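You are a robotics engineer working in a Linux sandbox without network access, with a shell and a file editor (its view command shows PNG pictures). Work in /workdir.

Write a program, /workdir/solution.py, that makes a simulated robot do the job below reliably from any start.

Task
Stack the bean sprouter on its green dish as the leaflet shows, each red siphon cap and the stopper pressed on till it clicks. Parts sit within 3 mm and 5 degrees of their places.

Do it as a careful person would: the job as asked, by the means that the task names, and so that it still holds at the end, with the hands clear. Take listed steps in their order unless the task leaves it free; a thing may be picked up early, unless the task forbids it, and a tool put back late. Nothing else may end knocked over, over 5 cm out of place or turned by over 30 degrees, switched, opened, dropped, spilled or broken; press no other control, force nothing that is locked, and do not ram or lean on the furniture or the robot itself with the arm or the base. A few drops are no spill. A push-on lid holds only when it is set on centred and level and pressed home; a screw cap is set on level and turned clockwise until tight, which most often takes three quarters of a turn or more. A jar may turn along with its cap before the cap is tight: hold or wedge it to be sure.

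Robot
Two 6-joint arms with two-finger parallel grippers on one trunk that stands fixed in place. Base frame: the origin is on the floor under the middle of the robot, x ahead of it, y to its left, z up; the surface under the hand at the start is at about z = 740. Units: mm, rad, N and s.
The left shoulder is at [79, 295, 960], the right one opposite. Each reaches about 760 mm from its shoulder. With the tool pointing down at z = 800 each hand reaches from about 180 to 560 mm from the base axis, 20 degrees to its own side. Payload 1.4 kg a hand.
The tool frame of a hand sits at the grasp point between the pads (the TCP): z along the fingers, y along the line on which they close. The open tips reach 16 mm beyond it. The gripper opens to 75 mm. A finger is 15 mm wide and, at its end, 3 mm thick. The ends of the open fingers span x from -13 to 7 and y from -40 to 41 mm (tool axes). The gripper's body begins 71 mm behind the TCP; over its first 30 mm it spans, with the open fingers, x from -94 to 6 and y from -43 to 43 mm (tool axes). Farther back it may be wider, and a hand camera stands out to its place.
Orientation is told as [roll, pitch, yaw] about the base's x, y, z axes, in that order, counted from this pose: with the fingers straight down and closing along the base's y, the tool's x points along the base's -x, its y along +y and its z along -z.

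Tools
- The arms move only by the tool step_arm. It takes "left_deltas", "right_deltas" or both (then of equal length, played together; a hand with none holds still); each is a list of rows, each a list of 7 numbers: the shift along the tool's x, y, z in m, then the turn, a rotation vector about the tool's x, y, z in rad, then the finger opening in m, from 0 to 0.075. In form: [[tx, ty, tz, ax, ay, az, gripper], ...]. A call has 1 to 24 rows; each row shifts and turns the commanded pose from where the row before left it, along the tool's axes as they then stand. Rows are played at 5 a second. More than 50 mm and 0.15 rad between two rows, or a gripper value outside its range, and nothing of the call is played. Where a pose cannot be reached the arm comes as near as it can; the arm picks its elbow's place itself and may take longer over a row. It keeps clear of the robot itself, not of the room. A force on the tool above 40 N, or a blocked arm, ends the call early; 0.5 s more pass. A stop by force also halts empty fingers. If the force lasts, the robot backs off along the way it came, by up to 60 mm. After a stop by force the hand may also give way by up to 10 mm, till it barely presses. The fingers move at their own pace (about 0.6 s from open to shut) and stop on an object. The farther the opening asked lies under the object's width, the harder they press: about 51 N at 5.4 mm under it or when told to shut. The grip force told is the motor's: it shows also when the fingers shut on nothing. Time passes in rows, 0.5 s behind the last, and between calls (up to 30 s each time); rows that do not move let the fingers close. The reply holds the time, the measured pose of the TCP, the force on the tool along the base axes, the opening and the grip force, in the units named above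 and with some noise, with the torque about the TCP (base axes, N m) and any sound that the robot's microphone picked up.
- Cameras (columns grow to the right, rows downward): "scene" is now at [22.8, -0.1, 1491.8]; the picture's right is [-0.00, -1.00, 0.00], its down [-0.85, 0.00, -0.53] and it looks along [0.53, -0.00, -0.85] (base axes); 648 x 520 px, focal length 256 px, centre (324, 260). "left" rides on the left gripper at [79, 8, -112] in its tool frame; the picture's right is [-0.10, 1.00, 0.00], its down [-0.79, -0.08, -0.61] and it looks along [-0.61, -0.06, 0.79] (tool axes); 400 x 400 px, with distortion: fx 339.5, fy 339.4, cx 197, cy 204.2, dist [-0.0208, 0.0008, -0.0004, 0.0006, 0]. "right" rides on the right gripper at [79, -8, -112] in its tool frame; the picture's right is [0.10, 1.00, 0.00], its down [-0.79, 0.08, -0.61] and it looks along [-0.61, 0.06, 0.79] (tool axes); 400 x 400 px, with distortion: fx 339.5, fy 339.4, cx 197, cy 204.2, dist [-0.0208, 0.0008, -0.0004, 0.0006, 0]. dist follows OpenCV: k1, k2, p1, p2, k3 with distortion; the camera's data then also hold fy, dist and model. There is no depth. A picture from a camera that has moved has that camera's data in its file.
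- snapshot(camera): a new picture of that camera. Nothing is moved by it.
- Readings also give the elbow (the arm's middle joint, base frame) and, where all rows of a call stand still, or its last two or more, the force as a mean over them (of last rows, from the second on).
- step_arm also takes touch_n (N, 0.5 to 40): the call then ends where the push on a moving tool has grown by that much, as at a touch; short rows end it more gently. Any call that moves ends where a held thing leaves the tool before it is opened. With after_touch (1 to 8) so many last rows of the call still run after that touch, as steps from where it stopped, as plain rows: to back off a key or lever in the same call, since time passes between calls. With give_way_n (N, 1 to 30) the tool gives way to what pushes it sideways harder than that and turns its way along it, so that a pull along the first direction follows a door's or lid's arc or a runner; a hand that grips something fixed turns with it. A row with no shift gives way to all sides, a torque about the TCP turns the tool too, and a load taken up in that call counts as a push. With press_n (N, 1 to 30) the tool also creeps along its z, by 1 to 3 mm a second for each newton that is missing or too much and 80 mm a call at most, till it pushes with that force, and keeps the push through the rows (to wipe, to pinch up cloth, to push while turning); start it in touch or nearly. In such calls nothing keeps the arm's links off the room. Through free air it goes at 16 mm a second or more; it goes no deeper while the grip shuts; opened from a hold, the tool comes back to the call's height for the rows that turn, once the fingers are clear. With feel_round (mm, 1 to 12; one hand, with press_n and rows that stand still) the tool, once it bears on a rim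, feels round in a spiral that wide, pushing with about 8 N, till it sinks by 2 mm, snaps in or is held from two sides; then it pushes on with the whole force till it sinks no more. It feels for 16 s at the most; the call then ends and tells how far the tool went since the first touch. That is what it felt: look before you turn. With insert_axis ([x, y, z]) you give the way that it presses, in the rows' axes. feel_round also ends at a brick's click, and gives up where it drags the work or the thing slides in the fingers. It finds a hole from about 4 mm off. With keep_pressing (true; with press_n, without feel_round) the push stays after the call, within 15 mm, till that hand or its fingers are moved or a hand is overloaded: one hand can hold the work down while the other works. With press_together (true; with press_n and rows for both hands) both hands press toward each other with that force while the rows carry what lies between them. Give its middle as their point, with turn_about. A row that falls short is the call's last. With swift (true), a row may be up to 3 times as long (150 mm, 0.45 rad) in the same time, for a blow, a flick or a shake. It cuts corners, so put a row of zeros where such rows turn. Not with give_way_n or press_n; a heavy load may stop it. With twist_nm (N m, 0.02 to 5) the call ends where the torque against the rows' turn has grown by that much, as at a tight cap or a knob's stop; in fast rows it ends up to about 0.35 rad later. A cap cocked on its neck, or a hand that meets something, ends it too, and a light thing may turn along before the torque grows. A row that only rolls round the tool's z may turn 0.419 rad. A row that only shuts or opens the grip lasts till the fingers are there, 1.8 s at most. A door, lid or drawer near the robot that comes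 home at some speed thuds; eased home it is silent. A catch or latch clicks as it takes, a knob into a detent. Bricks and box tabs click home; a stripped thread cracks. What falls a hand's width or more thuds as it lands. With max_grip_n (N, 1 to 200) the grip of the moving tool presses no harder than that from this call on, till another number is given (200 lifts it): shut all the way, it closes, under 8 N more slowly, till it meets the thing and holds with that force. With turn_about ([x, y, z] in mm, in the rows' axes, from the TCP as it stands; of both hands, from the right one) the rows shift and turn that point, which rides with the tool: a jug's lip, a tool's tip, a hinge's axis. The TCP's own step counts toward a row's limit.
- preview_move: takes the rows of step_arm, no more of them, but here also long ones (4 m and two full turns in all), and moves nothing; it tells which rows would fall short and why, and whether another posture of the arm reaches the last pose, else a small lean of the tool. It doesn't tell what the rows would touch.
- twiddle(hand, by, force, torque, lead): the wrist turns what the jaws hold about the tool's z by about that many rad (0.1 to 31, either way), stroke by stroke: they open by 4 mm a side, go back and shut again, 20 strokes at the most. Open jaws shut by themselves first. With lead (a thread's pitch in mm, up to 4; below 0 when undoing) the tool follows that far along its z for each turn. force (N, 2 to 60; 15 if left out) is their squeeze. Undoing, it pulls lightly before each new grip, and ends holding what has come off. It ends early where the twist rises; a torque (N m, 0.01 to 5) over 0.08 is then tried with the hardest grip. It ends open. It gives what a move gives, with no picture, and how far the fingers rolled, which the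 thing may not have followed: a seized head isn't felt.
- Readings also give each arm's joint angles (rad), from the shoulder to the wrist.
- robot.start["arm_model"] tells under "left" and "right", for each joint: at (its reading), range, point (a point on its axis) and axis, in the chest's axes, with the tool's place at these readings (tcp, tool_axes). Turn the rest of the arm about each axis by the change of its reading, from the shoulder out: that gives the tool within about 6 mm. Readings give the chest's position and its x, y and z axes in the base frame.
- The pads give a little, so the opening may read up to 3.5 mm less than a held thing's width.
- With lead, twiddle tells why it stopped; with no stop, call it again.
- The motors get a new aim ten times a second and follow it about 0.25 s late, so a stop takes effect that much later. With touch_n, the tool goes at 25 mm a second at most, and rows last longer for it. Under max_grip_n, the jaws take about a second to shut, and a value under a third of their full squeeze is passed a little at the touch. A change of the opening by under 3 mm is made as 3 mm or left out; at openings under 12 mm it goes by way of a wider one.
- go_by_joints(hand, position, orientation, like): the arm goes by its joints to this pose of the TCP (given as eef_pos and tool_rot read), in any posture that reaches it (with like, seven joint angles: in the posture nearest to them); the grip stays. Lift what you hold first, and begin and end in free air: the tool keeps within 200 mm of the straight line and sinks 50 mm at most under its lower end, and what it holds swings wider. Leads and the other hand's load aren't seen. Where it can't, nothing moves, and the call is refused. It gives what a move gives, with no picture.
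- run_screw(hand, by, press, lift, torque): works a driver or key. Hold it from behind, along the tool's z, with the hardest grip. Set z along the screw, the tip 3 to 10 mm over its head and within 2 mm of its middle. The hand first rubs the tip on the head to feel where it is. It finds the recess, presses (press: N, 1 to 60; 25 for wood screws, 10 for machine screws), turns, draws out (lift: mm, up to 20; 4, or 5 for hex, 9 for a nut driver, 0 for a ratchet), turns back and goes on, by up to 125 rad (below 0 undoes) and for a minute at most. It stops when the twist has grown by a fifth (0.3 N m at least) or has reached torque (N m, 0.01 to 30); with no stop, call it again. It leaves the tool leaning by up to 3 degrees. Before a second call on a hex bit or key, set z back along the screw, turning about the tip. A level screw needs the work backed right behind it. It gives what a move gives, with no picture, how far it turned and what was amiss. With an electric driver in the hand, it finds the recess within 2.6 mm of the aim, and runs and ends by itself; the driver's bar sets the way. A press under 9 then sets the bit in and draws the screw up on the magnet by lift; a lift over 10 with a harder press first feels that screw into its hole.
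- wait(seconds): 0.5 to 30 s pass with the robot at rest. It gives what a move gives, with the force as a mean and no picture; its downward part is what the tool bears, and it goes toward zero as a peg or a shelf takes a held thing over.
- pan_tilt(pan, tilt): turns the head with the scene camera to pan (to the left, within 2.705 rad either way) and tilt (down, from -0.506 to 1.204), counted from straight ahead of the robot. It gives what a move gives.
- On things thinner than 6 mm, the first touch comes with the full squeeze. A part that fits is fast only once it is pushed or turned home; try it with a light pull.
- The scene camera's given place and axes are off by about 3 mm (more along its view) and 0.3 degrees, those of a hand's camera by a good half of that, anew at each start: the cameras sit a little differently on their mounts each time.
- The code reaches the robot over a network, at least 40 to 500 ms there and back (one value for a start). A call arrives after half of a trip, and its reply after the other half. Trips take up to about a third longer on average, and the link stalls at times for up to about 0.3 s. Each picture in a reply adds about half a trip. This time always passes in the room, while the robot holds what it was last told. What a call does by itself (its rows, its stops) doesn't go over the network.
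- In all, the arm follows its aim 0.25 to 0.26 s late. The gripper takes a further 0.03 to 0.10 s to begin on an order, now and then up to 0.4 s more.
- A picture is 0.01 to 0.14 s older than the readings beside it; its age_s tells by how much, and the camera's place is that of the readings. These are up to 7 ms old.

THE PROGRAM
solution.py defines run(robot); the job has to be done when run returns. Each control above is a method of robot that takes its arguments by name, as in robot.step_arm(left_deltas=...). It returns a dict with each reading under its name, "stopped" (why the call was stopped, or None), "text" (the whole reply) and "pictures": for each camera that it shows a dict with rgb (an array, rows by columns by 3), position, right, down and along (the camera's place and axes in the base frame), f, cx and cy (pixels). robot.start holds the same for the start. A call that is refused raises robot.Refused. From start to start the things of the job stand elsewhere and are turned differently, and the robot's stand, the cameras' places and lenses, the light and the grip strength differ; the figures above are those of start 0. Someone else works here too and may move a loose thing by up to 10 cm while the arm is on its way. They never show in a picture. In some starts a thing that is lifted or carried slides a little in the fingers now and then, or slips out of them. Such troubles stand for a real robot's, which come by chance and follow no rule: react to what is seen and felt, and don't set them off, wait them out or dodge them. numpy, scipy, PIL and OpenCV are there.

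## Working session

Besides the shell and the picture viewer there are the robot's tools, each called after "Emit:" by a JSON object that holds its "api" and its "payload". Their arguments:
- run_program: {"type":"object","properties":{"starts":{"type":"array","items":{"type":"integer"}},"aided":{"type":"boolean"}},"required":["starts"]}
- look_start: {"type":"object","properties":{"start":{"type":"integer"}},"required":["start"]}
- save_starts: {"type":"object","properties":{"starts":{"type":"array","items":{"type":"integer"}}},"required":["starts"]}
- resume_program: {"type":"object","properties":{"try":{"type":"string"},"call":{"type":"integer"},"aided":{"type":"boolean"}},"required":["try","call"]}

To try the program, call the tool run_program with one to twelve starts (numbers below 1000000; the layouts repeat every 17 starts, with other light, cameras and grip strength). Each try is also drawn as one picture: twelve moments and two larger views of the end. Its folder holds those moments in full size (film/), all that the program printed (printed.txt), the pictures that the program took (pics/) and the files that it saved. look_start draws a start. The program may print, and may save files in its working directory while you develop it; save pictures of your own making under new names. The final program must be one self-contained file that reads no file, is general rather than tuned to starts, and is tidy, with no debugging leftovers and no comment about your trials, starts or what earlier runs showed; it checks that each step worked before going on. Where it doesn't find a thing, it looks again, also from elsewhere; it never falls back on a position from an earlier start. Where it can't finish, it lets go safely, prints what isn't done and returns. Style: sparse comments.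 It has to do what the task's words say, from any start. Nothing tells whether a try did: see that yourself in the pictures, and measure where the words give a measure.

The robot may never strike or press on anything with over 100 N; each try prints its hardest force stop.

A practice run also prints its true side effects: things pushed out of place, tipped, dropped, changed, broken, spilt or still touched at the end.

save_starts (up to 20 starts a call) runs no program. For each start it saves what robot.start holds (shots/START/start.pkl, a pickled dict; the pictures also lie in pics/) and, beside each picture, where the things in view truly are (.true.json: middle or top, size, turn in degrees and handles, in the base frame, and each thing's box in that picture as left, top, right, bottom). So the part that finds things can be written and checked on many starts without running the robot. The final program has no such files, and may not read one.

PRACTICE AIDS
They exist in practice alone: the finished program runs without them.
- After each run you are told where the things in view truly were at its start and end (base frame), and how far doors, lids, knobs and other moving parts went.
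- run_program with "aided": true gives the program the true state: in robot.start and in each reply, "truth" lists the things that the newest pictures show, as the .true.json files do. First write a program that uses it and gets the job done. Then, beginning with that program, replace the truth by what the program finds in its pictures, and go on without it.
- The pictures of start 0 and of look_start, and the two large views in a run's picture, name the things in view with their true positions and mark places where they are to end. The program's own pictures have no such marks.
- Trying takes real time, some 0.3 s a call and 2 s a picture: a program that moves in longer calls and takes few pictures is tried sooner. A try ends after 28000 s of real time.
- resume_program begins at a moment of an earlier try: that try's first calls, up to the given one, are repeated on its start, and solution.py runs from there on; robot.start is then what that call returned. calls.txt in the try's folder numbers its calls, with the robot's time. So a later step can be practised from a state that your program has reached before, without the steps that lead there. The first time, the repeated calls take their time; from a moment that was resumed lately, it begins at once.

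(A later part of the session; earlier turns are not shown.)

```bash
cd /workdir && cat src/d_job.py
```

```text
# The job

ORDER = [TRAY, CAP, TRAY, CAP, TRAY, CAP, LID, STOPPER]
STACK_HEIGHT = 172
GRIP_HEIGHT = {DISH: 30, TRAY: 34, LID: 32, CAP: 23.5, STOPPER: 29.5}
GRIP_RADIUS = {DISH: 64, TRAY: 64.5, LID: 0, CAP: 0, STOPPER: 0}
GRIP_WIDTH = {DISH: 4.6, TRAY: 4.4, LID: 31.7, CAP: 19.7, STOPPER: 25}
FIT_DEPTH = {TRAY: 6.8, LID: 6.8, CAP: 16, STOPPER: 10}
PIPE_HEIGHT = 24
JAW_ROOM = 24


@dataclass(eq=False)
class Grasp:
    arm: Arm
    yaw: float
    pitch: float
    cost: float = 0.0

    def on(self, thing):
        reach = turn(UP * self.yaw) @ [-5, self.arm.sign * GRIP_RADIUS[thing.shape], GRIP_HEIGHT[thing.shape]]
        tilt = turn_between(UP, thing.axis)
        return Pose(thing.foot + tilt @ reach, tilt @ leaning(self.yaw, self.pitch))


def strain(arm, pose, shape, columns, rise):
    """What it costs to grip or let go at a pose and to rise from it; infinite where that cannot be done."""
    slack = min(arm.slack(pose), arm.slack(pose.shifted(UP * rise)))
    if slack < 2:
        return np.inf
    room = clearance(pose.carry(hand_points(GRIP_WIDTH[shape] + JAW_ROOM)), columns)
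    return np.inf if room < 1 else (max(0, 25 - slack) / 10) ** 2 + (max(0, 18 - room) / 5) ** 2


def placing(arm, held, target, spin=0.0):
    """The tool pose that brings a held thing to a target, the hand facing outward but for some spin."""
    axes = turn_between(DOWN_AXES @ held.axis, target.axis) @ DOWN_AXES
    pos = target.foot
    for _ in range(3):
        across = turn(UP * (arm.heading(pos) + spin))[:, 1]
        axes = turn(target.axis * angle_about(target.axis, axes[:, 1], across)) @ axes
        pos = target.foot - axes @ held.foot
    return Pose(pos, axes)


def seat_on(under, shape):
    mouth = PIPE_HEIGHT if shape is CAP else under.shape.height
    return Thing(shape, under.at(mouth - FIT_DEPTH[shape]), under.axis)


def misfit(thing, seat):
    """How far a thing is beside its seat (x, y) and above it (z)."""
    return turn_between(seat.axis, UP) @ (thing.foot - seat.foot)


class Job:
    def __init__(self, robot):
        self.robot = robot
        self.arms = [Arm(robot, "left"), Arm(robot, "right")]
        self.stack, self.loose, self.clutter = [], [], []
        self.todo = list(ORDER)
        self.scene = None

    def other(self, arm):
        return self.arms[arm is self.arms[0]]

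    def columns(self, without=None):
        things = [t for t in self.loose + self.stack if t is not without]
        return [column(t) for t in things] + self.clutter

    def park(self, *arms):
        for arm in arms or self.arms:
            if norm(arm.aim.pos - arm.rest.pos) > 40:
                arm.travel(arm.rest, self.columns())

    # Finding things

    def survey(self):
        self.park()
        picture = self.robot.snapshot(camera="scene")["pictures"]["scene"]
        view = self.scene = View(picture, camera_pose(picture))
        if len(self.stack) < 2:
            self.stack = self.detect(view, DISH, 1)
        else:
            for thing in self.stack:
                view.free &= ~view.silhouette(thing, 3)
        self.loose = []
        for shape in (LID, TRAY, CAP, STOPPER):
            self.loose += self.detect(view, shape, self.todo.count(shape))
        self.clutter = self.things_on_mat(view)
        dbg("survey", *self.stack, "|", *self.loose, len(self.clutter))  #DBG
        if not self.stack:
            raise Trouble("the dish is not in sight")

    @staticmethod
    def detect(view, shape, count):
        found = []
        for spot in view.spots(shape) if count else []:
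            thing = spot if shape.small else view.fit(view.search(spot, 14), 0.02, slide=5, reach=3)
            if len(found) < count and (shape.small or spot.match * thing.match > 0.55):
                ray = thing.middle - view.eye
                found.append(spot.shifted(view.eye + ray * (spot.middle - view.eye)[2] / ray[2] - spot.middle))
                view.free &= ~view.silhouette(thing, 1)
        return found

    @staticmethod
    def things_on_mat(view):
        pixels = view.project(MAP + UP * TABLE)
        mat = ndimage.binary_opening(view.sample(view.colours["blue"], pixels) > 0.5, iterations=4)
        hull = np.zeros(mat.shape, np.uint8)
        if mat.any():
            cv2.fillConvexPoly(hull, cv2.convexHull(cv2.findNonZero(np.uint8(mat))), 1)
        taken = ndimage.binary_opening((hull > 0) & ~mat & view.shows(pixels), iterations=5)
        return [[x, y, 10, TABLE + 80] for x, y, _ in MAP[::8, ::8][taken[::8, ::8]]]

    # Planning

    def best_grasp(self, thing, target, columns, arms=None):
        """The easiest grasp from which a thing can also be put at its target, or None."""
        best = Grasp(None, 0, 0, np.inf)
        options = []
        for arm, spin, pitch in itertools.product(arms or self.arms, range(-100, 101, 20), range(0, 46, 5)):
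            yaw = arm.heading(thing.foot) + np.radians(spin)
            cost = (spin / 55) ** 2 + ((pitch - 15) / 14) ** 2 + norm(thing.foot * FLAT - arm.shoulder) / 1000
            options.append(Grasp(arm, yaw, np.radians(pitch), cost))
        for grasp in sorted(options, key=lambda g: g.cost):
            if grasp.cost >= best.cost:
                break
            pose = grasp.on(thing)
            grasp.cost += strain(grasp.arm, pose, thing.shape, columns, 70)
            if grasp.cost < best.cost:
                end = placing(grasp.arm, thing.carried(pose.inverse()), target)
                around = [c for c in columns if norm(c[:2] - target.foot[:2]) > 20]
                grasp.cost += strain(grasp.arm, end, thing.shape, around, 40)
            best = min(best, grasp, key=lambda g: g.cost)
        return best if best.arm else None

    def free_places(self, thing, room):
        """Places between the parts, and so on the table, where a thing would have some room around it."""
        parts = np.float32([t.foot[:2] for t in self.loose + self.stack])
        self.span = cv2.convexHull(np.vstack([parts, getattr(self, "span", parts).reshape(-1, 2)]))
        places = MAP[::6, ::6].reshape(-1, 3) + UP * TABLE
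        places = places[[cv2.pointPolygonTest(self.span, tuple(p[:2]), False) > 0 for p in places]]
        return places[gaps(places, self.columns(thing))[0].min(1) > thing.shape.radius + room]

    def blocked(self, thing, site):
        """Whether a full stack at the site would crowd a thing, hide it or keep the hands from it."""
        away = norm((thing.foot - site) * FLAT)
        if away > 300:
            return False
        sight = np.linspace(thing.middle, self.scene.eye, 60)
        tower = [*site[:2], DISH.radius, TABLE + STACK_HEIGHT]
        if thing.shape.small and (away < DISH.radius + 35 or clearance(sight, [tower]) < 18):
            return True
        columns = [column(t) for t in self.loose if norm(t.foot - thing.foot) > 1 and t.shape.small] + [tower]
        grasp = self.best_grasp(thing, Thing(thing.shape, site + UP * 120), columns)
        return grasp is None or grasp.cost > 7

    def choose_site(self):
        """Where both arms can build with ease, and the small parts that have to make way for that."""
        dish = self.stack[0]
        sites = np.vstack([dish.foot, self.free_places(dish, 28)])
        reach = np.array([norm(sites * FLAT - arm.shoulder) for arm in self.arms])
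        costs = (np.maximum(0, reach.max(0) - 485) / 35) ** 2 + (np.maximum(0, 460 - reach.min(0)) / 30) ** 2
        costs[1:] += 1.5 + norm(sites[1:] - dish.foot) / 300
        crowd = sum(norm(sites - t.foot) < DISH.radius + 35 for t in self.loose)
        best = np.inf, dish.foot, []
        for k in np.argsort(costs + crowd)[:40]:
            if costs[k] + crowd[k] < best[0]:
                way = [t for t in self.loose if self.blocked(t, sites[k])]
                cost = costs[k] + sum(1 if t.shape.small else 10 for t in way)
                best = min(best, (cost, sites[k], [t for t in way if t.shape.small]), key=lambda b: b[0])
        dbg("site", best[0], best[1], *best[2])  #DBG
        return best[1:]

    def spare_place(self, thing, site):
        places = self.free_places(thing, 32)
        places = places[norm(places - site) > DISH.radius + thing.shape.radius + 50]
        near = np.min([norm(places * FLAT - arm.shoulder) for arm in self.arms], 0)
        for place in places[np.argsort(norm(places - thing.foot) + 2 * abs(near - 400))][:40]:
            target = Thing(thing.shape, place)
            if not self.blocked(target, site) and self.best_grasp(thing, target, self.columns(thing)):
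                return target
        raise Trouble(f"there is no room to put the {thing.shape.name} down")

    # Handling

    def pick(self, thing, target):
        shape, columns = thing.shape, self.columns(thing)
        grasp = self.best_grasp(thing, target, columns)
        if grasp is None:
            raise Trouble(f"no hand can get at the {shape.name}")
        arm = grasp.arm
        dbg("PICK", thing, arm.side, np.degrees([grasp.yaw - arm.heading(thing.foot), grasp.pitch]), grasp.cost)  #DBG
        self.park(self.other(arm))
        arm.opening = GRIP_WIDTH[shape] + JAW_ROOM
        seen = thing
        for back, rise, within in ((35, 65, 30), (0, 42, 10)):
            arm.travel(grasp.on(seen).shifted(turn(UP * grasp.yaw) @ [-back, 0, rise]), columns + [column(seen)])
            seen = arm.look().locate(seen, within, 0.01 if shape.small else 0.05)
            dbg("  seen", seen, dbg_truth(thing.foot))  #DBG
            if seen is None:
                raise Trouble(f"the {shape.name} is not where it was")
        pose = grasp.on(seen)
        arm.follow([pose.shifted(UP * 30), pose], 8, pause=1)
        arm.settle(pose.pos)
        dbg("  at grasp", arm.pose.pos - pose.pos, "lag", arm.pose.pos - arm.aim.pos)  #DBG
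        arm.set_grip(0)
        arm.held = seen.carried(arm.pose.inverse())
        dbg("  gap", arm.gap, arm.held)  #DBG
        if abs(arm.gap - GRIP_WIDTH[shape]) > 3 or not arm.find_held(arm.look(), 8):
            self.release(arm)
            raise Trouble(f"the grip on the {shape.name} failed")
        dbg("  held", arm.held)  #DBG
        self.loose.remove(thing)
        arm.nudge(UP * (45 if shape is DISH else 25), step=8)
        return arm

    def release(self, arm):
        shape, arm.held = arm.held.shape, None
        arm.nudge(UP * max(0, arm.pose.pos[2] - arm.aim.pos[2] - 3))
        arm.set_grip(GRIP_WIDTH[shape] + JAW_ROOM)
        arm.nudge(UP * 45, step=10)

    def lower(self, arm, depth):
        """Lowers the hand by about some depth, until it rests lightly on something."""
        arm.nudge(-UP * (depth + 7), step=3)
        for _ in range(6):
            if arm.pose.pos[2] - arm.aim.pos[2] > 6.5:
                return
            arm.nudge(-UP * 4, step=2)
        raise Trouble("nothing was felt under the hand")

    def put_down(self, arm, target):
        pose = placing(arm, arm.held, target)
        rise = 50 if target.shape is DISH else 25
        dbg("PUT", target)  #DBG
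        arm.travel(pose.shifted(UP * rise), self.columns())
        self.lower(arm, rise)
        dbg("  down at", arm.pose.pos - pose.pos, "lag", arm.pose.pos - arm.aim.pos)  #DBG
        self.release(arm)
        self.loose.append(target)

    def viewpoint(self, arm, point, distance, pitch):
        """The pose from which the hand's camera has a point in the clear part of its picture."""
        axes = leaning(arm.heading(point), np.radians(pitch))
        return Pose(point - axes @ arm.mount.carry(distance * unit(np.array([0, -0.24, 1]))), axes)

    def sight_stack(self, arm):
        """Looks at the top of the stack from close by and sets the arm's readings right by it."""
        top = self.stack[-1]
        arm.opening = 75
        arm.travel(self.viewpoint(arm, top.middle, 215, 22), self.columns())
        seen = arm.look().locate(top, 35, 0.1)
        if seen is None:
            raise Trouble(f"the {top.shape.name} is not where it was")
        arm.register(seen, top)

    def watch(self, watcher):
        """A picture from one hand in which the other hand is left out."""
        view, arm = watcher.look(), self.other(watcher)
        view.eye, view.axes = self.frame.carry(view.eye), self.frame.axes @ view.axes
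        for part in (*fingers(arm.gap), PALM, CAMERA):
            view.free &= ~view.cover(arm.pose.carry(part), 4)
        return view

    def post_watcher(self, watcher):
        top = self.stack[-1]
        watcher.opening = 75
        watcher.travel(self.viewpoint(watcher, top.at(top.shape.height + 10), 320, 28), self.columns())
        seen = watcher.look().locate(top, 30, 0.05)
        dbg("  watcher sees", seen)  #DBG
        if seen is None:
            raise Trouble(f"the {top.shape.name} is not where it was")
        level = turn_between(seen.axis, UP)
        self.frame = Pose(top.foot - level @ seen.foot, level)

    def measure(self, arm, within):
        """The held part and its seat, as one picture shows them."""
        shape, top = arm.held.shape, self.stack[-1]
        if shape.small:
            view = arm.look()
            part = arm.held.carried(arm.pose) if arm.find_held(view, 5) else None
            under = part and view.locate(top, within, 0.03, [part])
        else:
            view = self.watch(self.other(arm))
            part = view.locate(arm.held.carried(arm.pose), within, 0.05, [top])
            under = top
            dbg("     under", part and view.fit(top, 0.005, [part], slide=1, reach=3))  #DBG
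        if part is None or under is None:
            raise Trouble(f"the {shape.name} and its seat are not both in sight")
        dbg("     off", misfit(part, seat_on(under, shape)), part, under, "lag", arm.pose.pos - arm.aim.pos, "held", arm.held.foot, "|", dbg_truth(top.foot))  #DBG
        return part, seat_on(under, shape)

    def insert(self, arm):
        """Steers the held part over its seat by sight and lowers it in."""
        shape = arm.held.shape
        depth = FIT_DEPTH[shape]
        for k, hover in enumerate((14, 11, 9, 7.5, 6.5, 5.5, 5, 4.5, 4, 4, 4)):
            part, seat = self.measure(arm, 6 if k else 15)
            off = misfit(part, seat)
            if k >= 2 and norm(off * FLAT) < 0.8 + 0.05 * k and off[2] < depth + 12:
                break
            swing = turn_between(part.axis, seat.axis) if k < 2 else np.eye(3)
            lever = arm.pose.pos - part.foot
            shift = (UP * (depth + hover) - off) * (0.65 if k else 1)
            arm.nudge(shift + swing @ lever - lever, turn_of(swing))
        self.lower(arm, off[2])
        off = misfit(*self.measure(arm, 5))
        return off[2] < (5 if shape.small else 2.5)

    def press(self, arm):
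        """Bears down harder and harder until the part clicks home."""
        rest, arm.clicked = arm.reading, False
        for force in range(8, 33, 3):
            done = arm.clicked
            arm.follow([arm.true(arm.chain.pushing(rest, force))], 5, pause=1)
            dbg("     press", force, arm.force, arm.reading.pos - rest.pos, np.degrees(turn_of(arm.reading.axes @ rest.axes.T)), arm.clicked)  #DBG
            if done:
                break
        arm.follow([arm.true(arm.chain.pushing(rest, f)) for f in np.linspace(force, 1, 5)], 12, pause=1)
        return arm.clicked

    def prepare(self):
        """Brings the dish to where both hands can work on it, and the small parts out of its way."""
        for _ in range(8):
            site, way = self.choose_site()
            dish = self.stack[0]
            if way:
                thing, target = way[0], self.spare_place(way[0], site)
            elif norm(site - dish.foot) > 1:
                thing, target = self.stack.pop(), Thing(DISH, site)
                self.loose.append(thing)
            else:
                break
            self.put_down(self.pick(thing, target), target)
            self.survey()
        for arm in self.arms:
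            self.sight_stack(arm)
            self.park(arm)

    def add(self, shape):
        self.survey()
        if len(self.stack) == 1:
            self.prepare()
        seat = seat_on(self.stack[-1], shape)
        grasps = {t: self.best_grasp(t, seat, self.columns(t)) for t in self.loose if t.shape is shape}
        if not any(grasps.values()):
            raise Trouble(f"no {shape.name} is in sight and in reach")
        arm = self.pick(min((t for t in grasps if grasps[t]), key=lambda t: grasps[t].cost), seat)
        if not shape.small:
            self.post_watcher(self.other(arm))
        arm.travel(placing(arm, arm.held, seat).shifted(UP * (FIT_DEPTH[shape] + 24)), self.columns())
        if not shape.small:
            arm.find_held(arm.look(), 12)
            dbg("  held", arm.held)  #DBG
        for _ in range(3):
            if self.insert(arm):
                break
            arm.nudge(UP * 25)
        else:
            raise Trouble(f"the {shape.name} does not go in")
        if shape.small and not self.press(arm):
            dbg("NO CLICK")  #DBG
        self.release(arm)
        if shape.small:
            dbg("  after", arm.look().locate(seat, 8, 0.01), dbg_truth(seat.foot))  #DBG
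        else:
            part = self.watch(self.other(arm)).locate(seat, 6, 0.05, self.stack[-1:])
            dbg("  after", part and misfit(part, seat), part, dbg_truth(seat.foot))  #DBG
            self.stack.append(seat)
            self.park(self.other(arm))
            self.sight_stack(arm)

    def build(self):
        while self.todo:
            for _ in range(3):
                try:
                    self.add(self.todo[0])
                    break
                except Trouble as trouble:
                    dbg("TROUBLE", trouble)  #DBG
                    if any(arm.held for arm in self.arms):
                        raise
            else:
                raise Trouble("gave up")
            self.todo.pop(0)
        self.park()


def run(robot):
    job = Job(robot)
    try:
        job.build()
    except Trouble as trouble:
        print("Not done:", ", ".join(shape.name for shape in job.todo), "-", trouble)
```

```bash
cd /workdir && cat src/a_geo.py src/b_vis.py
```

```text
"""Stacks the bean sprouter on its dish. Units: mm, rad, N."""
import itertools
from dataclasses import dataclass, field, replace

import cv2
import numpy as np
from scipy import ndimage
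from scipy.spatial.transform import Rotation

TABLE = 740.0
UP = np.array([0.0, 0.0, 1.0])
FLAT = np.array([1.0, 1.0, 0.0])
DOWN_AXES = np.diag([-1.0, 1.0, -1.0])


# Geometry

def norm(v):
    return np.linalg.norm(v, axis=-1)


def unit(v):
    return v / np.maximum(norm(v), 1e-9)[..., None]


def turn(vector):
    return cv2.Rodrigues(np.asarray(vector, float))[0]


def turn_of(matrix):
    return Rotation.from_matrix(matrix).as_rotvec()


def angle_between(a, b):
    return np.arctan2(norm(np.cross(a, b)), a @ b)


def turn_between(a, b):
    return turn(unit(np.cross(a, b)) * angle_between(a, b))


def angle_about(axis, a, b):
    return np.arctan2(np.linalg.det([axis, a, b]), a @ b - (axis @ a) * (axis @ b))


def leaning(yaw, pitch):
    """Tool axes with level jaws and the fingers leaning by pitch toward the heading yaw."""
    return turn(UP * yaw) @ turn([0, -pitch, 0]) @ DOWN_AXES


@dataclass(eq=False)
class Pose:
    pos: np.ndarray
    axes: np.ndarray

    def shifted(self, shift):
        return Pose(self.pos + shift, self.axes)

    def inverse(self):
        return Pose(-self.pos @ self.axes, self.axes.T)

    def carry(self, points):
        return self.pos + points @ self.axes.T


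class Shape:
    """A solid of revolution, given by its section (radius, height) and the corners that show as lines."""

    def __init__(self, name, colour, section, creases=()):
        self.name, self.colour, self.creases = name, colour, creases
        self.section = np.array(section, float)
        self.radius, self.height = self.section.max(0)
        self.small = self.radius < 30
        self.normals = unit((np.roll(self.section, -1, 0) - self.section)[:, ::-1] * [1, -1])
        solid = np.zeros((250, 350), np.uint8)
        cv2.fillPoly(solid, [np.int32(np.round(5 * self.section)) + [0, 5]], 1)
        self.solid = cv2.erode(solid, np.ones((3, 3))) > 0


SPIGOT = [(59, 0), (61.5, 3), (61.5, 6.8), (66, 6.8)]
DISH = Shape("dish", "dull green", [(0, 0), (62, 0), (66, 6), (66, 40), (62.6, 40), (61.1, 38), (61.1, 4), (0, 4)], [3])
TRAY = Shape("tray", "white", [(0, 0), *SPIGOT, (66, 44), (64.1, 44), (62.6, 42), (62.6, 9), (5, 9), (5, 22),
                               (3.5, 24), (1.7, 24), (1.7, 9), (0, 9)], [12])
LID = Shape("lid", "vivid green", [(9, 0), *SPIGOT, (66, 10.3), (18.1, 14), (16.1, 16), (16.1, 26), (10.7, 26),
                                   (9, 24)], [10])
CAP = Shape("siphon cap", "red", [(0, 0), (10.05, 0), (10.05, 20.4), (8.2, 23), (0, 23)], [3])
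STOPPER = Shape("stopper", "white", [(0, 0), (7, 0), (8.5, 1.5), (8.5, 10), (13, 10), (13, 22.8), (11.9, 24), (0, 24)])


@dataclass(eq=False)
class Thing:
    shape: Shape
    foot: np.ndarray
    axis: np.ndarray = field(default_factory=UP.copy)
    match: float = 0.0

    def at(self, height):
        return self.foot + self.axis * height

    @property
    def middle(self):
        return self.at(self.shape.height / 2)

    @property
    def tilt(self):
        return angle_between(self.axis, UP)

    @property
    def half_height(self):
        return self.shape.height / 2 * abs(self.axis[2]) + self.shape.radius * np.sin(self.tilt)

    def shifted(self, shift):
        return replace(self, foot=self.foot + shift)

    def carried(self, pose):
        return replace(self, foot=pose.carry(self.foot), axis=pose.axes @ self.axis)

    def pointing(self, axis):
        return replace(self, foot=self.middle - axis * self.shape.height / 2, axis=axis)

    def outline(self, eye, spacing):
        """Points and tangents of the contours that face an eye, hidden ones included."""
        section, normals = self.shape.section, self.shape.normals
        rise = self.axis @ (eye - self.foot)
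        away, toward = norm(eye - self.at(rise)), unit(eye - self.at(rise))
        points, tangents = [], []
        for k, ((r, z), (next_r, next_z)) in enumerate(zip(section, np.roll(section, -1, 0))):
            if r == 0:
                continue
            before, after = normals[k - 1], normals[k]
            a = np.linspace(0, 2 * np.pi, max(16, int(2 * np.pi * r / spacing)), endpoint=False)
            sight = np.c_[away * np.cos(a) - r, np.full(len(a), rise - z)]
            faces = (sight @ before > 0).astype(int) + (sight @ after > 0)
            convex = before[0] * after[1] > before[1] * after[0]
            a = a[(faces == 1) & convex | (faces == 2) & (k in self.shape.creases)]
            points.append(np.c_[r * np.cos(a), r * np.sin(a), np.full(len(a), z)])
            tangents.append(np.c_[-np.sin(a), np.cos(a), np.zeros(len(a))])
            if next_r == r and next_z - z > 5 and away > r:
                heights = np.arange(z + 0.5, next_z, spacing)[:, None]
                for side in (-1, 1):
                    points.append([r * r / away, side * r * np.sqrt(1 - (r / away) ** 2), 0] + heights * UP)
                    tangents.append(0 * heights + UP)
        frame = np.array([toward, np.cross(self.axis, toward), self.axis])
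        return self.foot + np.vstack(points) @ frame, np.vstack(tangents) @ frame

    def hides(self, eye, points):
        rays, start = unit(eye - points), points - self.foot
        t = np.arange(0.4, 150, 0.8)
        z = (start @ self.axis)[:, None] + (rays @ self.axis)[:, None] * t
        rr = (start * start).sum(1)[:, None] + 2 * (start * rays).sum(1)[:, None] * t + t * t - z * z
        rows, columns = np.int32(5 * z + 5.5), np.int32(5 * np.sqrt(np.maximum(rr, 0)) + 0.5)
        return self.shape.solid[np.clip(rows, 0, 249), np.minimum(columns, 349)].any(1)


# Vision

CELL = 2.0
MAP = np.dstack(np.meshgrid(np.arange(160, 860, CELL), np.arange(-700, 660, CELL), 0.0, indexing="ij"))


def disc(radius):
    size = 2 * int(radius) + 1
    return cv2.getStructuringElement(cv2.MORPH_ELLIPSE, (size, size))


def ramp(value, low, high):
    return np.clip((value - low) / (high - low), 0, 1)


def camera_pose(picture):
    axes = np.array([picture["right"], picture["down"], picture["along"]]).T
    return Pose(np.array(picture["position"], float), turn(turn_of(axes)))


class View:
    """A picture with its camera. Pixels that are not free are hidden by something and are left out."""

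    def __init__(self, picture, camera):
        self.eye, self.axes = camera.pos, camera.axes
        self.focal = np.array([picture["f"], picture.get("fy", picture["f"])])
        self.centre = np.array([picture["cx"], picture["cy"]])
        self.dist = np.array(picture.get("dist", np.zeros(5)), float)
        r, g, b = cv2.split(cv2.GaussianBlur(np.float32(picture["rgb"]), (0, 0), 0.8))
        self.rgb = picture["rgb"]  #DBG
        total = r + g + b + 1
        self.tones = np.dstack([total / 3, 1.5 * (r - g), 1.5 * ((r + g) / 2 - b)])
        self.free = np.ones(r.shape, bool)
        purple, warm = (r - 2 * g + b) / total, (r - b) / total
        pale = (abs(purple) < 0.04) & (abs(warm) < 0.09) & (total > 1.25 * np.median(total))
        warm = warm - (np.median(warm[pale]) if pale.sum() > 100 else 0)
        green, vivid = ramp(-purple, 0.04, 0.08) * ramp((g - r) / total, -0.02, 0.02), ramp(-purple, 0.22, 0.32)
        self.colours = {
            "red": ramp(purple, 0.1, 0.26),
            "dull green": green * (1 - 0.35 * vivid),
            "vivid green": green * (0.65 + 0.35 * vivid),
            "blue": ramp(-warm, 0.06, 0.14),
            "white": ramp(abs(purple), 0.07, 0.035) * ramp(abs(warm), 0.13, 0.05)
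            * ramp(total / np.median(total), 0.55, 0.85)}

    def project(self, points):
        c = (points - self.eye) @ self.axes
        x, y = c[..., 0] / np.maximum(c[..., 2], 1), c[..., 1] / np.maximum(c[..., 2], 1)
        k1, k2, p1, p2, k3 = self.dist
        rr = np.minimum(x * x + y * y, 1.5)
        k = 1 + rr * (k1 + rr * (k2 + rr * k3))
        bent = [x * k + 2 * p1 * x * y + p2 * (rr + 2 * x * x), y * k + p1 * (rr + 2 * y * y) + 2 * p2 * x * y]
        return np.stack(bent, -1) * self.focal + self.centre

    def ray(self, pixel):
        xy = ((pixel - self.centre) / self.focal).reshape(1, 1, 2)
        return unit(self.axes @ np.append(cv2.undistortPoints(xy, np.eye(3), self.dist), 1))

    def scale(self, thing):
        return self.focal[0] / norm(thing.middle - self.eye)

    @staticmethod
    def sample(image, pixels):
        return cv2.remap(image, np.float32(pixels), None, cv2.INTER_LINEAR, borderMode=cv2.BORDER_REPLICATE)

    def shows(self, pixels):
        size = np.array(self.free.shape[::-1])
        index = np.int32(np.round(np.clip(pixels, 0, size - 1)))
        return ((pixels > 3) & (pixels < size - 4)).all(-1) & self.free[index[..., 1], index[..., 0]]

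    def cover(self, points, margin=0):
        """The pixels within the convex hull of some points."""
        mask = np.zeros(self.free.shape, np.uint8)
        pixels = np.int32(np.round(np.clip(self.project(points), -9999, 9999)))
        cv2.fillConvexPoly(mask, cv2.convexHull(pixels), 1)
        return cv2.dilate(mask, disc(margin)) > 0

    def silhouette(self, thing, margin=0):
        return self.cover(thing.outline(self.eye, 4)[0], margin)

    def tint(self, thing):
        """The share of a thing's silhouette that has its colour."""
        inside = self.silhouette(thing) & self.free
        return self.colours[thing.shape.colour][inside].sum() / (inside.sum() + 1)

    def spots(self, shape, floor=TABLE):
        """Places where a patch of the shape's colour and size stands out, the likeliest first."""
        pixels = self.project(MAP + UP * (floor + shape.height / 2))
        seen = np.float32(self.shows(pixels))
        colour = self.sample(self.colours[shape.colour], pixels) * seen
        rim = shape.radius + 0.35 * shape.height
        kernels = [np.float32(disc(r / CELL)) for r in (shape.radius, rim, rim + 14)]
        sums, areas = ([cv2.filter2D(image, -1, k, borderType=cv2.BORDER_CONSTANT) for k in kernels]
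                       for image in (colour, seen))
        score = (sums[0] / np.maximum(areas[0], 0.6 * kernels[0].sum())
                 - (sums[2] - sums[1]) / (areas[2] - areas[1] + 1) * (1.5 if shape.small else 0.7))
        found = []
        while score.max() > (0.45 if shape is CAP else 0.7) and len(found) < 6:
            place = MAP.reshape(-1, 3)[score.argmax()]
            found.append(Thing(shape, place + UP * floor, match=score.max()))
            score[norm(MAP - place) < 1.7 * shape.radius] = 0
        return found

    def contour(self, thing, spacing, others=()):
        """The visible contour of a thing: points, their pixels and the normals in the picture."""
        points, tangents = thing.outline(self.eye, spacing / self.scale(thing))
        for other in (thing, *others):
            keep = ~other.hides(self.eye, points)
            points, tangents = points[keep], tangents[keep]
        pixels = self.project(points)
        return points, pixels, unit(self.project(points + 0.2 * tangents) - pixels)[:, ::-1] * [1, -1]

    def search(self, thing, within, others=()):
        """Shifts a thing across the picture, by some mm at most, to where edges and colour match best."""
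        small, reach = thing.shape.small, int(within * self.scale(thing)) + 1
        _, pixels, normals = self.contour(thing, 2 if small else 4, others)
        bins = np.int32(np.round(np.arctan2(normals[:, 1], normals[:, 0]) / np.pi * 12)) % 12
        tones = cv2.GaussianBlur(self.tones, (0, 0), 1)
        gx, gy = cv2.Sobel(tones, cv2.CV_32F, 1, 0) / 8, cv2.Sobel(tones, cv2.CV_32F, 0, 1) / 8
        strength = np.hypot(norm(gx), norm(gy)) + 1e-3
        weight = (0.2 + cv2.dilate(self.colours[thing.shape.colour], disc(3))) * self.free
        score = np.zeros((2 * reach + 1, 2 * reach + 1))
        near = ((pixels > -reach) & (pixels < np.array(self.free.shape[::-1]) + reach - 1)).all(1)
        for k in range(12):
            across = norm(gx * np.cos(k * np.pi / 12) + gy * np.sin(k * np.pi / 12))
            edge = np.float32((across / strength) ** 12 * across / (across + 6) * weight)
            edge = np.pad(cv2.GaussianBlur(cv2.dilate(edge, disc(1)), (0, 0), 1 if small else 1.5), 2 * reach)
            for x, y in np.int32(np.round(pixels[near & (bins == k)])) + reach:
                score += edge[y:y + 2 * reach + 1, x:x + 2 * reach + 1]
        shift = np.array(np.unravel_index(score.argmax(), score.shape))[::-1] - reach
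        swing = turn_between(thing.middle - self.eye, self.ray(self.project(thing.middle) + shift))
        return thing.shifted(self.eye + swing @ (thing.middle - self.eye) - thing.middle)

    def edges(self, pixels, normals, reach):
        """How far along each normal the nearest clear edge lies, and how clear it is."""
        steps = np.arange(-reach - 1, reach + 1.01, 0.5)
        line = pixels[:, None] + normals[:, None] * steps[:, None]
        tones = self.sample(self.tones, line)
        slope = norm(tones[:, 2:] - tones[:, :-2]) * self.shows(line[:, 1:-1])
        a, b, c, steps = slope[:, :-2], slope[:, 1:-1], slope[:, 2:], steps[2:-2]
        peak = (b >= a) & (b > c) & (a > 0) & (c > 0)
        best = np.arange(len(pixels)), (np.sqrt(b) * peak * np.exp(-(steps / reach) ** 2)).argmax(1)
        a, b, c, peak = a[best], b[best], c[best], peak[best]
        offsets = steps[best[1]] + peak * 0.25 * (a - c) / np.minimum(a - 2 * b + c, -1e-6)
        return offsets, peak * b * b / (b * b + 64) * self.shows(pixels)

    def fit(self, guess, tilt, others=(), slide=20.0, reach=None):
        """Fits a thing's contour to the edges; tilt and slide tell how far off the guess may be."""
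        thing, prior = guess, np.repeat([slide, tilt], [3, 2]) ** -2.0
        for span in np.round(np.geomspace(reach or (5 if guess.shape.small else 9), 1.6, 7)):
            points, pixels, normals = self.contour(thing, 1.5 if thing.shape.small else 3, others)
            shown = self.shows(pixels).sum()
            if shown < 15:
                return replace(guess, match=0.0)
            offsets, clear = self.edges(pixels, normals, span)
            hinges = np.linalg.svd(thing.axis[None])[2][1:]
            motions = [*np.eye(3), *(np.cross(hinge, points - thing.foot) for hinge in hinges)]
            slopes = np.array([((self.project(points + 1e-3 * m) - pixels) * normals).sum(1) for m in motions]).T * 1e3
            back = np.r_[guess.foot - thing.foot, hinges @ np.cross(thing.axis, guess.axis)]
            step = np.zeros(5)
            for share in (1, 0.5, 0.3, 0.25):
                weights = clear / (1 + ((offsets - slopes @ step) / (share * span)) ** 2) ** 2 / (0.5 * span) ** 2
                step = np.linalg.solve(slopes.T * weights @ slopes + np.diag(prior),
                                       slopes.T * weights @ offsets + prior * back)
            hits = (abs(offsets - slopes @ step) < 1) & (clear > 0.2)
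            thing = Thing(thing.shape, thing.foot + step[:3], turn(step[3:] @ hinges) @ thing.axis,
                          hits.sum() / max(shown, 0.3 * len(pixels)))
        dbg_fit(self, thing, pixels + normals * (slopes @ step)[:, None], hits)  #DBG
        return thing

    def locate(self, guess, within, tilt, others=()):
        """The thing near a guess, or None where the picture does not show it."""
        thing = self.fit(self.search(guess, within, others), tilt, others)
        return thing if thing.match > 0.45 and self.tint(thing) > 0.4 else None
```

```bash
cd /workdir && cat dev/build.sh dev/dbg.py dev/rec.py dev/lib.py dev/replay.py dev/t12.py; ls runs
```

```text
#!/bin/bash
cd /workdir
if [ "$1" = final ]; then cat src/*.py | grep -v '#DBG' > solution.py; else cat src/*.py dev/dbg.py dev/rec.py > solution.py; fi
python3 -m py_compile solution.py && wc -l solution.py
mkdir -p dev/hist; cp solution.py dev/hist/$(date +%H%M%S)_$1.py


import pickle as _pk, time as _time
np.set_printoptions(suppress=True, precision=1, linewidth=220)
_LOG = []
_NOTES = []
_VIEWS = []
_TRUTH = [[]]
def dbg(*a):
    _NOTES.append('[%d] ' % len(_LOG) + ' '.join(('%.2f' % x) if isinstance(x, (float, np.floating)) else ('%s %s tilt%s m%.2f' % (x.shape.name, x.foot, np.degrees(x.axis[:2]), x.match)) if isinstance(x, Thing) else str(x) for x in a))
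def dbg_fit(view, thing, px, hits):
    if globals().get('_KEEP'):
        if not hasattr(view, 'marks'):
            view.marks = []; _VIEWS.append((len(_LOG), view.rgb, view.marks, view.free))
        view.marks.append((px[view.shows(px)], hits[view.shows(px)], thing))
def dbg_truth(p, r=30):
    return ' ; '.join('%s %s z%s t%s' % (t['name'].split()[-1], t['centre'][:2], t['foot_top_z'][0], t['tilt']) for t in _TRUTH[0] if np.hypot(t['centre'][0] - p[0], t['centre'][1] - p[1]) < r)
def dbg_draw(v, sc=1.0):
    n, rgb, marks, free = v
    im = rgb[..., ::-1].copy(); im[~free] = im[~free] * np.array([.8, .8, 1.]) + [0, 0, 0]
    im[(cv2.morphologyEx(free.astype(np.uint8), cv2.MORPH_GRADIENT, np.ones((2, 2))) > 0)] = (255, 0, 255)
    im = cv2.resize(im, None, fx=sc, fy=sc, interpolation=cv2.INTER_CUBIC)
    for px, hits, t in marks:
        for u, h in zip(px, hits): cv2.circle(im, tuple(np.int32(np.round((u + .5) * sc - .5))), 1 if sc > 1.4 else 0, (255, 0, 0) if h else (0, 255, 255), -1)
    cv2.putText(im, str(n), (4, 14), 0, .5, (0, 255, 255)); return im
def mont(a, cols, fn='/workdir/m0.png'):
    a = list(a); h = max(i.shape[0] for i in a); w = max(i.shape[1] for i in a)
    a = [cv2.copyMakeBorder(i, 0, h - i.shape[0], 0, w - i.shape[1], 0) for i in a]
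    while len(a) % cols: a.append(a[0] * 0)
    cv2.imwrite(fn, np.vstack([np.hstack(a[i:i + cols]) for i in range(0, len(a), cols)]))


class _Rec:
    def __init__(s, robot):
        s._r = robot; s.start = robot.start; s.Refused = robot.Refused
    def __getattr__(s, name):
        def call(**kw):
            try: r = getattr(s._r, name)(**kw)
            except s.Refused as e:
                _LOG.append((name, kw, 'REFUSED %s' % e)); dbg('REFUSED', e); raise
            _LOG.append((name, kw, r))
            if name == 'snapshot' and r.get('truth'): _TRUTH[0] = r['truth']
            if name != 'snapshot':
                extra = [l for l in r['text'].split('\n') if not l.startswith(('left_', 'right_', 'chest', 'head', 'clock')) and 'joints allow' not in l]
                if extra: dbg('   !!', extra, 't=%s' % r.get('clock'))
            return r
        return call
_run = run
def run(robot):
    import traceback
    try: _run(_Rec(robot))
    except Exception: dbg(traceback.format_exc()); raise
    finally:
        if not globals().get('_KEEP'):
            _pk.dump((robot.start, _LOG), open('log.pkl', 'wb')); open('notes.txt', 'w').write('\n'.join(_NOTES) + '\n')
            for n in _NOTES:
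                if 'TROUBLE' in n or 'NO CLICK' in n: print(n[:150])
import glob
exec(compile(''.join(open(f).read() for f in sorted(glob.glob('/workdir/src/*.py')))+open('/workdir/dev/dbg.py').read(),'/workdir/dev/all.py','exec'))
open('/workdir/dev/all.py','w').write(''.join(open(f).read() for f in sorted(glob.glob('/workdir/src/*.py')))+open('/workdir/dev/dbg.py').read())
_KEEP=True
SH={'sprouter dish':DISH,'sprouting tray':TRAY,'sprouter lid':LID,'siphon cap':CAP,'sprouter stopper':STOPPER}
"""replay.py RUN first last [scale cols]: redraws the fits of the pictures taken in calls first..last"""
from lib import *
import lib,pickle,sys
def replay(run_dir,last=10**9):
    start,LOG=pickle.load(open(run_dir+'/log.pkl','rb'))
    class End(BaseException): pass
    class Fake:
        class Refused(Exception): pass
        def __getattr__(s,name):
            def call(**kw):
                i=len(lib._LOG)
                if i>=min(len(LOG),last): raise End()
                if LOG[i][0]!=name: print('diverged at',i); raise End()
                lib._LOG.append(LOG[i]); r=LOG[i][2]
                if name=='snapshot' and r.get('truth'): lib._TRUTH[0]=r['truth']
                return r
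            return call
    f=Fake(); f.start=start
    try: lib.run(f)
    except End: pass
    return LOG
if __name__=='__main__':
    d=glob.glob('/workdir/runs/'+sys.argv[1]+'*')[0]; a,b=int(sys.argv[2]),int(sys.argv[3]); sc=float(sys.argv[4]) if len(sys.argv)>4 else 1
    replay(d,b)
    mont([dbg_draw(v,sc) for v in lib._VIEWS if a<=v[0]<=b],int(sys.argv[5]) if len(sys.argv)>5 else 4)
from lib import *
import lib,pickle,time
st=pickle.load(open('../shots/0/start.pkl','rb'))
class R:
    start=st
    def snapshot(s,camera): return {'pictures':{'scene':s.pic}}
for d in sorted(glob.glob('/workdir/runs/00[89]*')):
    e=[e for e in pickle.load(open(d+'/log.pkl','rb')) if e['kind']=='scene'][0]
    r=R(); r.pic=e['pic']; j=Job(r); j.park=lambda *a:None
    t0=time.time(); j.survey(); t1=time.time(); out=[]; d0=j.stack[0].foot
    for i in range(8):
        site,way=j.choose_site()
        if way:
            t=j.spare_place(way[0],site); out.append('%s->%s'%(way[0].foot[:2].round(),t.foot[:2])); j.loose.remove(way[0]); j.loose.append(t)
        elif norm(site-j.stack[0].foot)>1: j.stack=[Thing(DISH,site)]
        else: break
    t2=time.time(); o2=[]
    for sh in ORDER:
        seat=seat_on(j.stack[-1],sh); G={t:j.best_grasp(t,seat,j.columns(t)) for t in j.loose if t.shape is sh}
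        if not any(G.values()): o2.append('FAIL'); break
        t=min((t for t in G if G[t]),key=lambda t:G[t].cost); g=G[t]; j.loose.remove(t)
        o2.append('%s%d/%d:%.1f'%(g.arm.side[0],round(np.degrees(g.yaw-g.arm.heading(t.foot))),round(np.degrees(g.pitch)),g.cost))
        if not sh.small: j.stack.append(seat)
    print(d[-2:],'%.1f %.1f %.1f'%(t1-t0,t2-t1,time.time()-t2),len(j.clutter),d0[:2].round(),site[:2].round(),len(out),' '.join(o2))
002_start15
003_start15
004_start13
004_start9
005_start8
006_start8
007_start8
008_start17
008_start18
008_start19
008_start20
008_start21
008_start22
008_start23
008_start24
008_start25
008_start26
008_start27
008_start28
009_start29
009_start30
009_start31
009_start32
009_start33
010_start23
```

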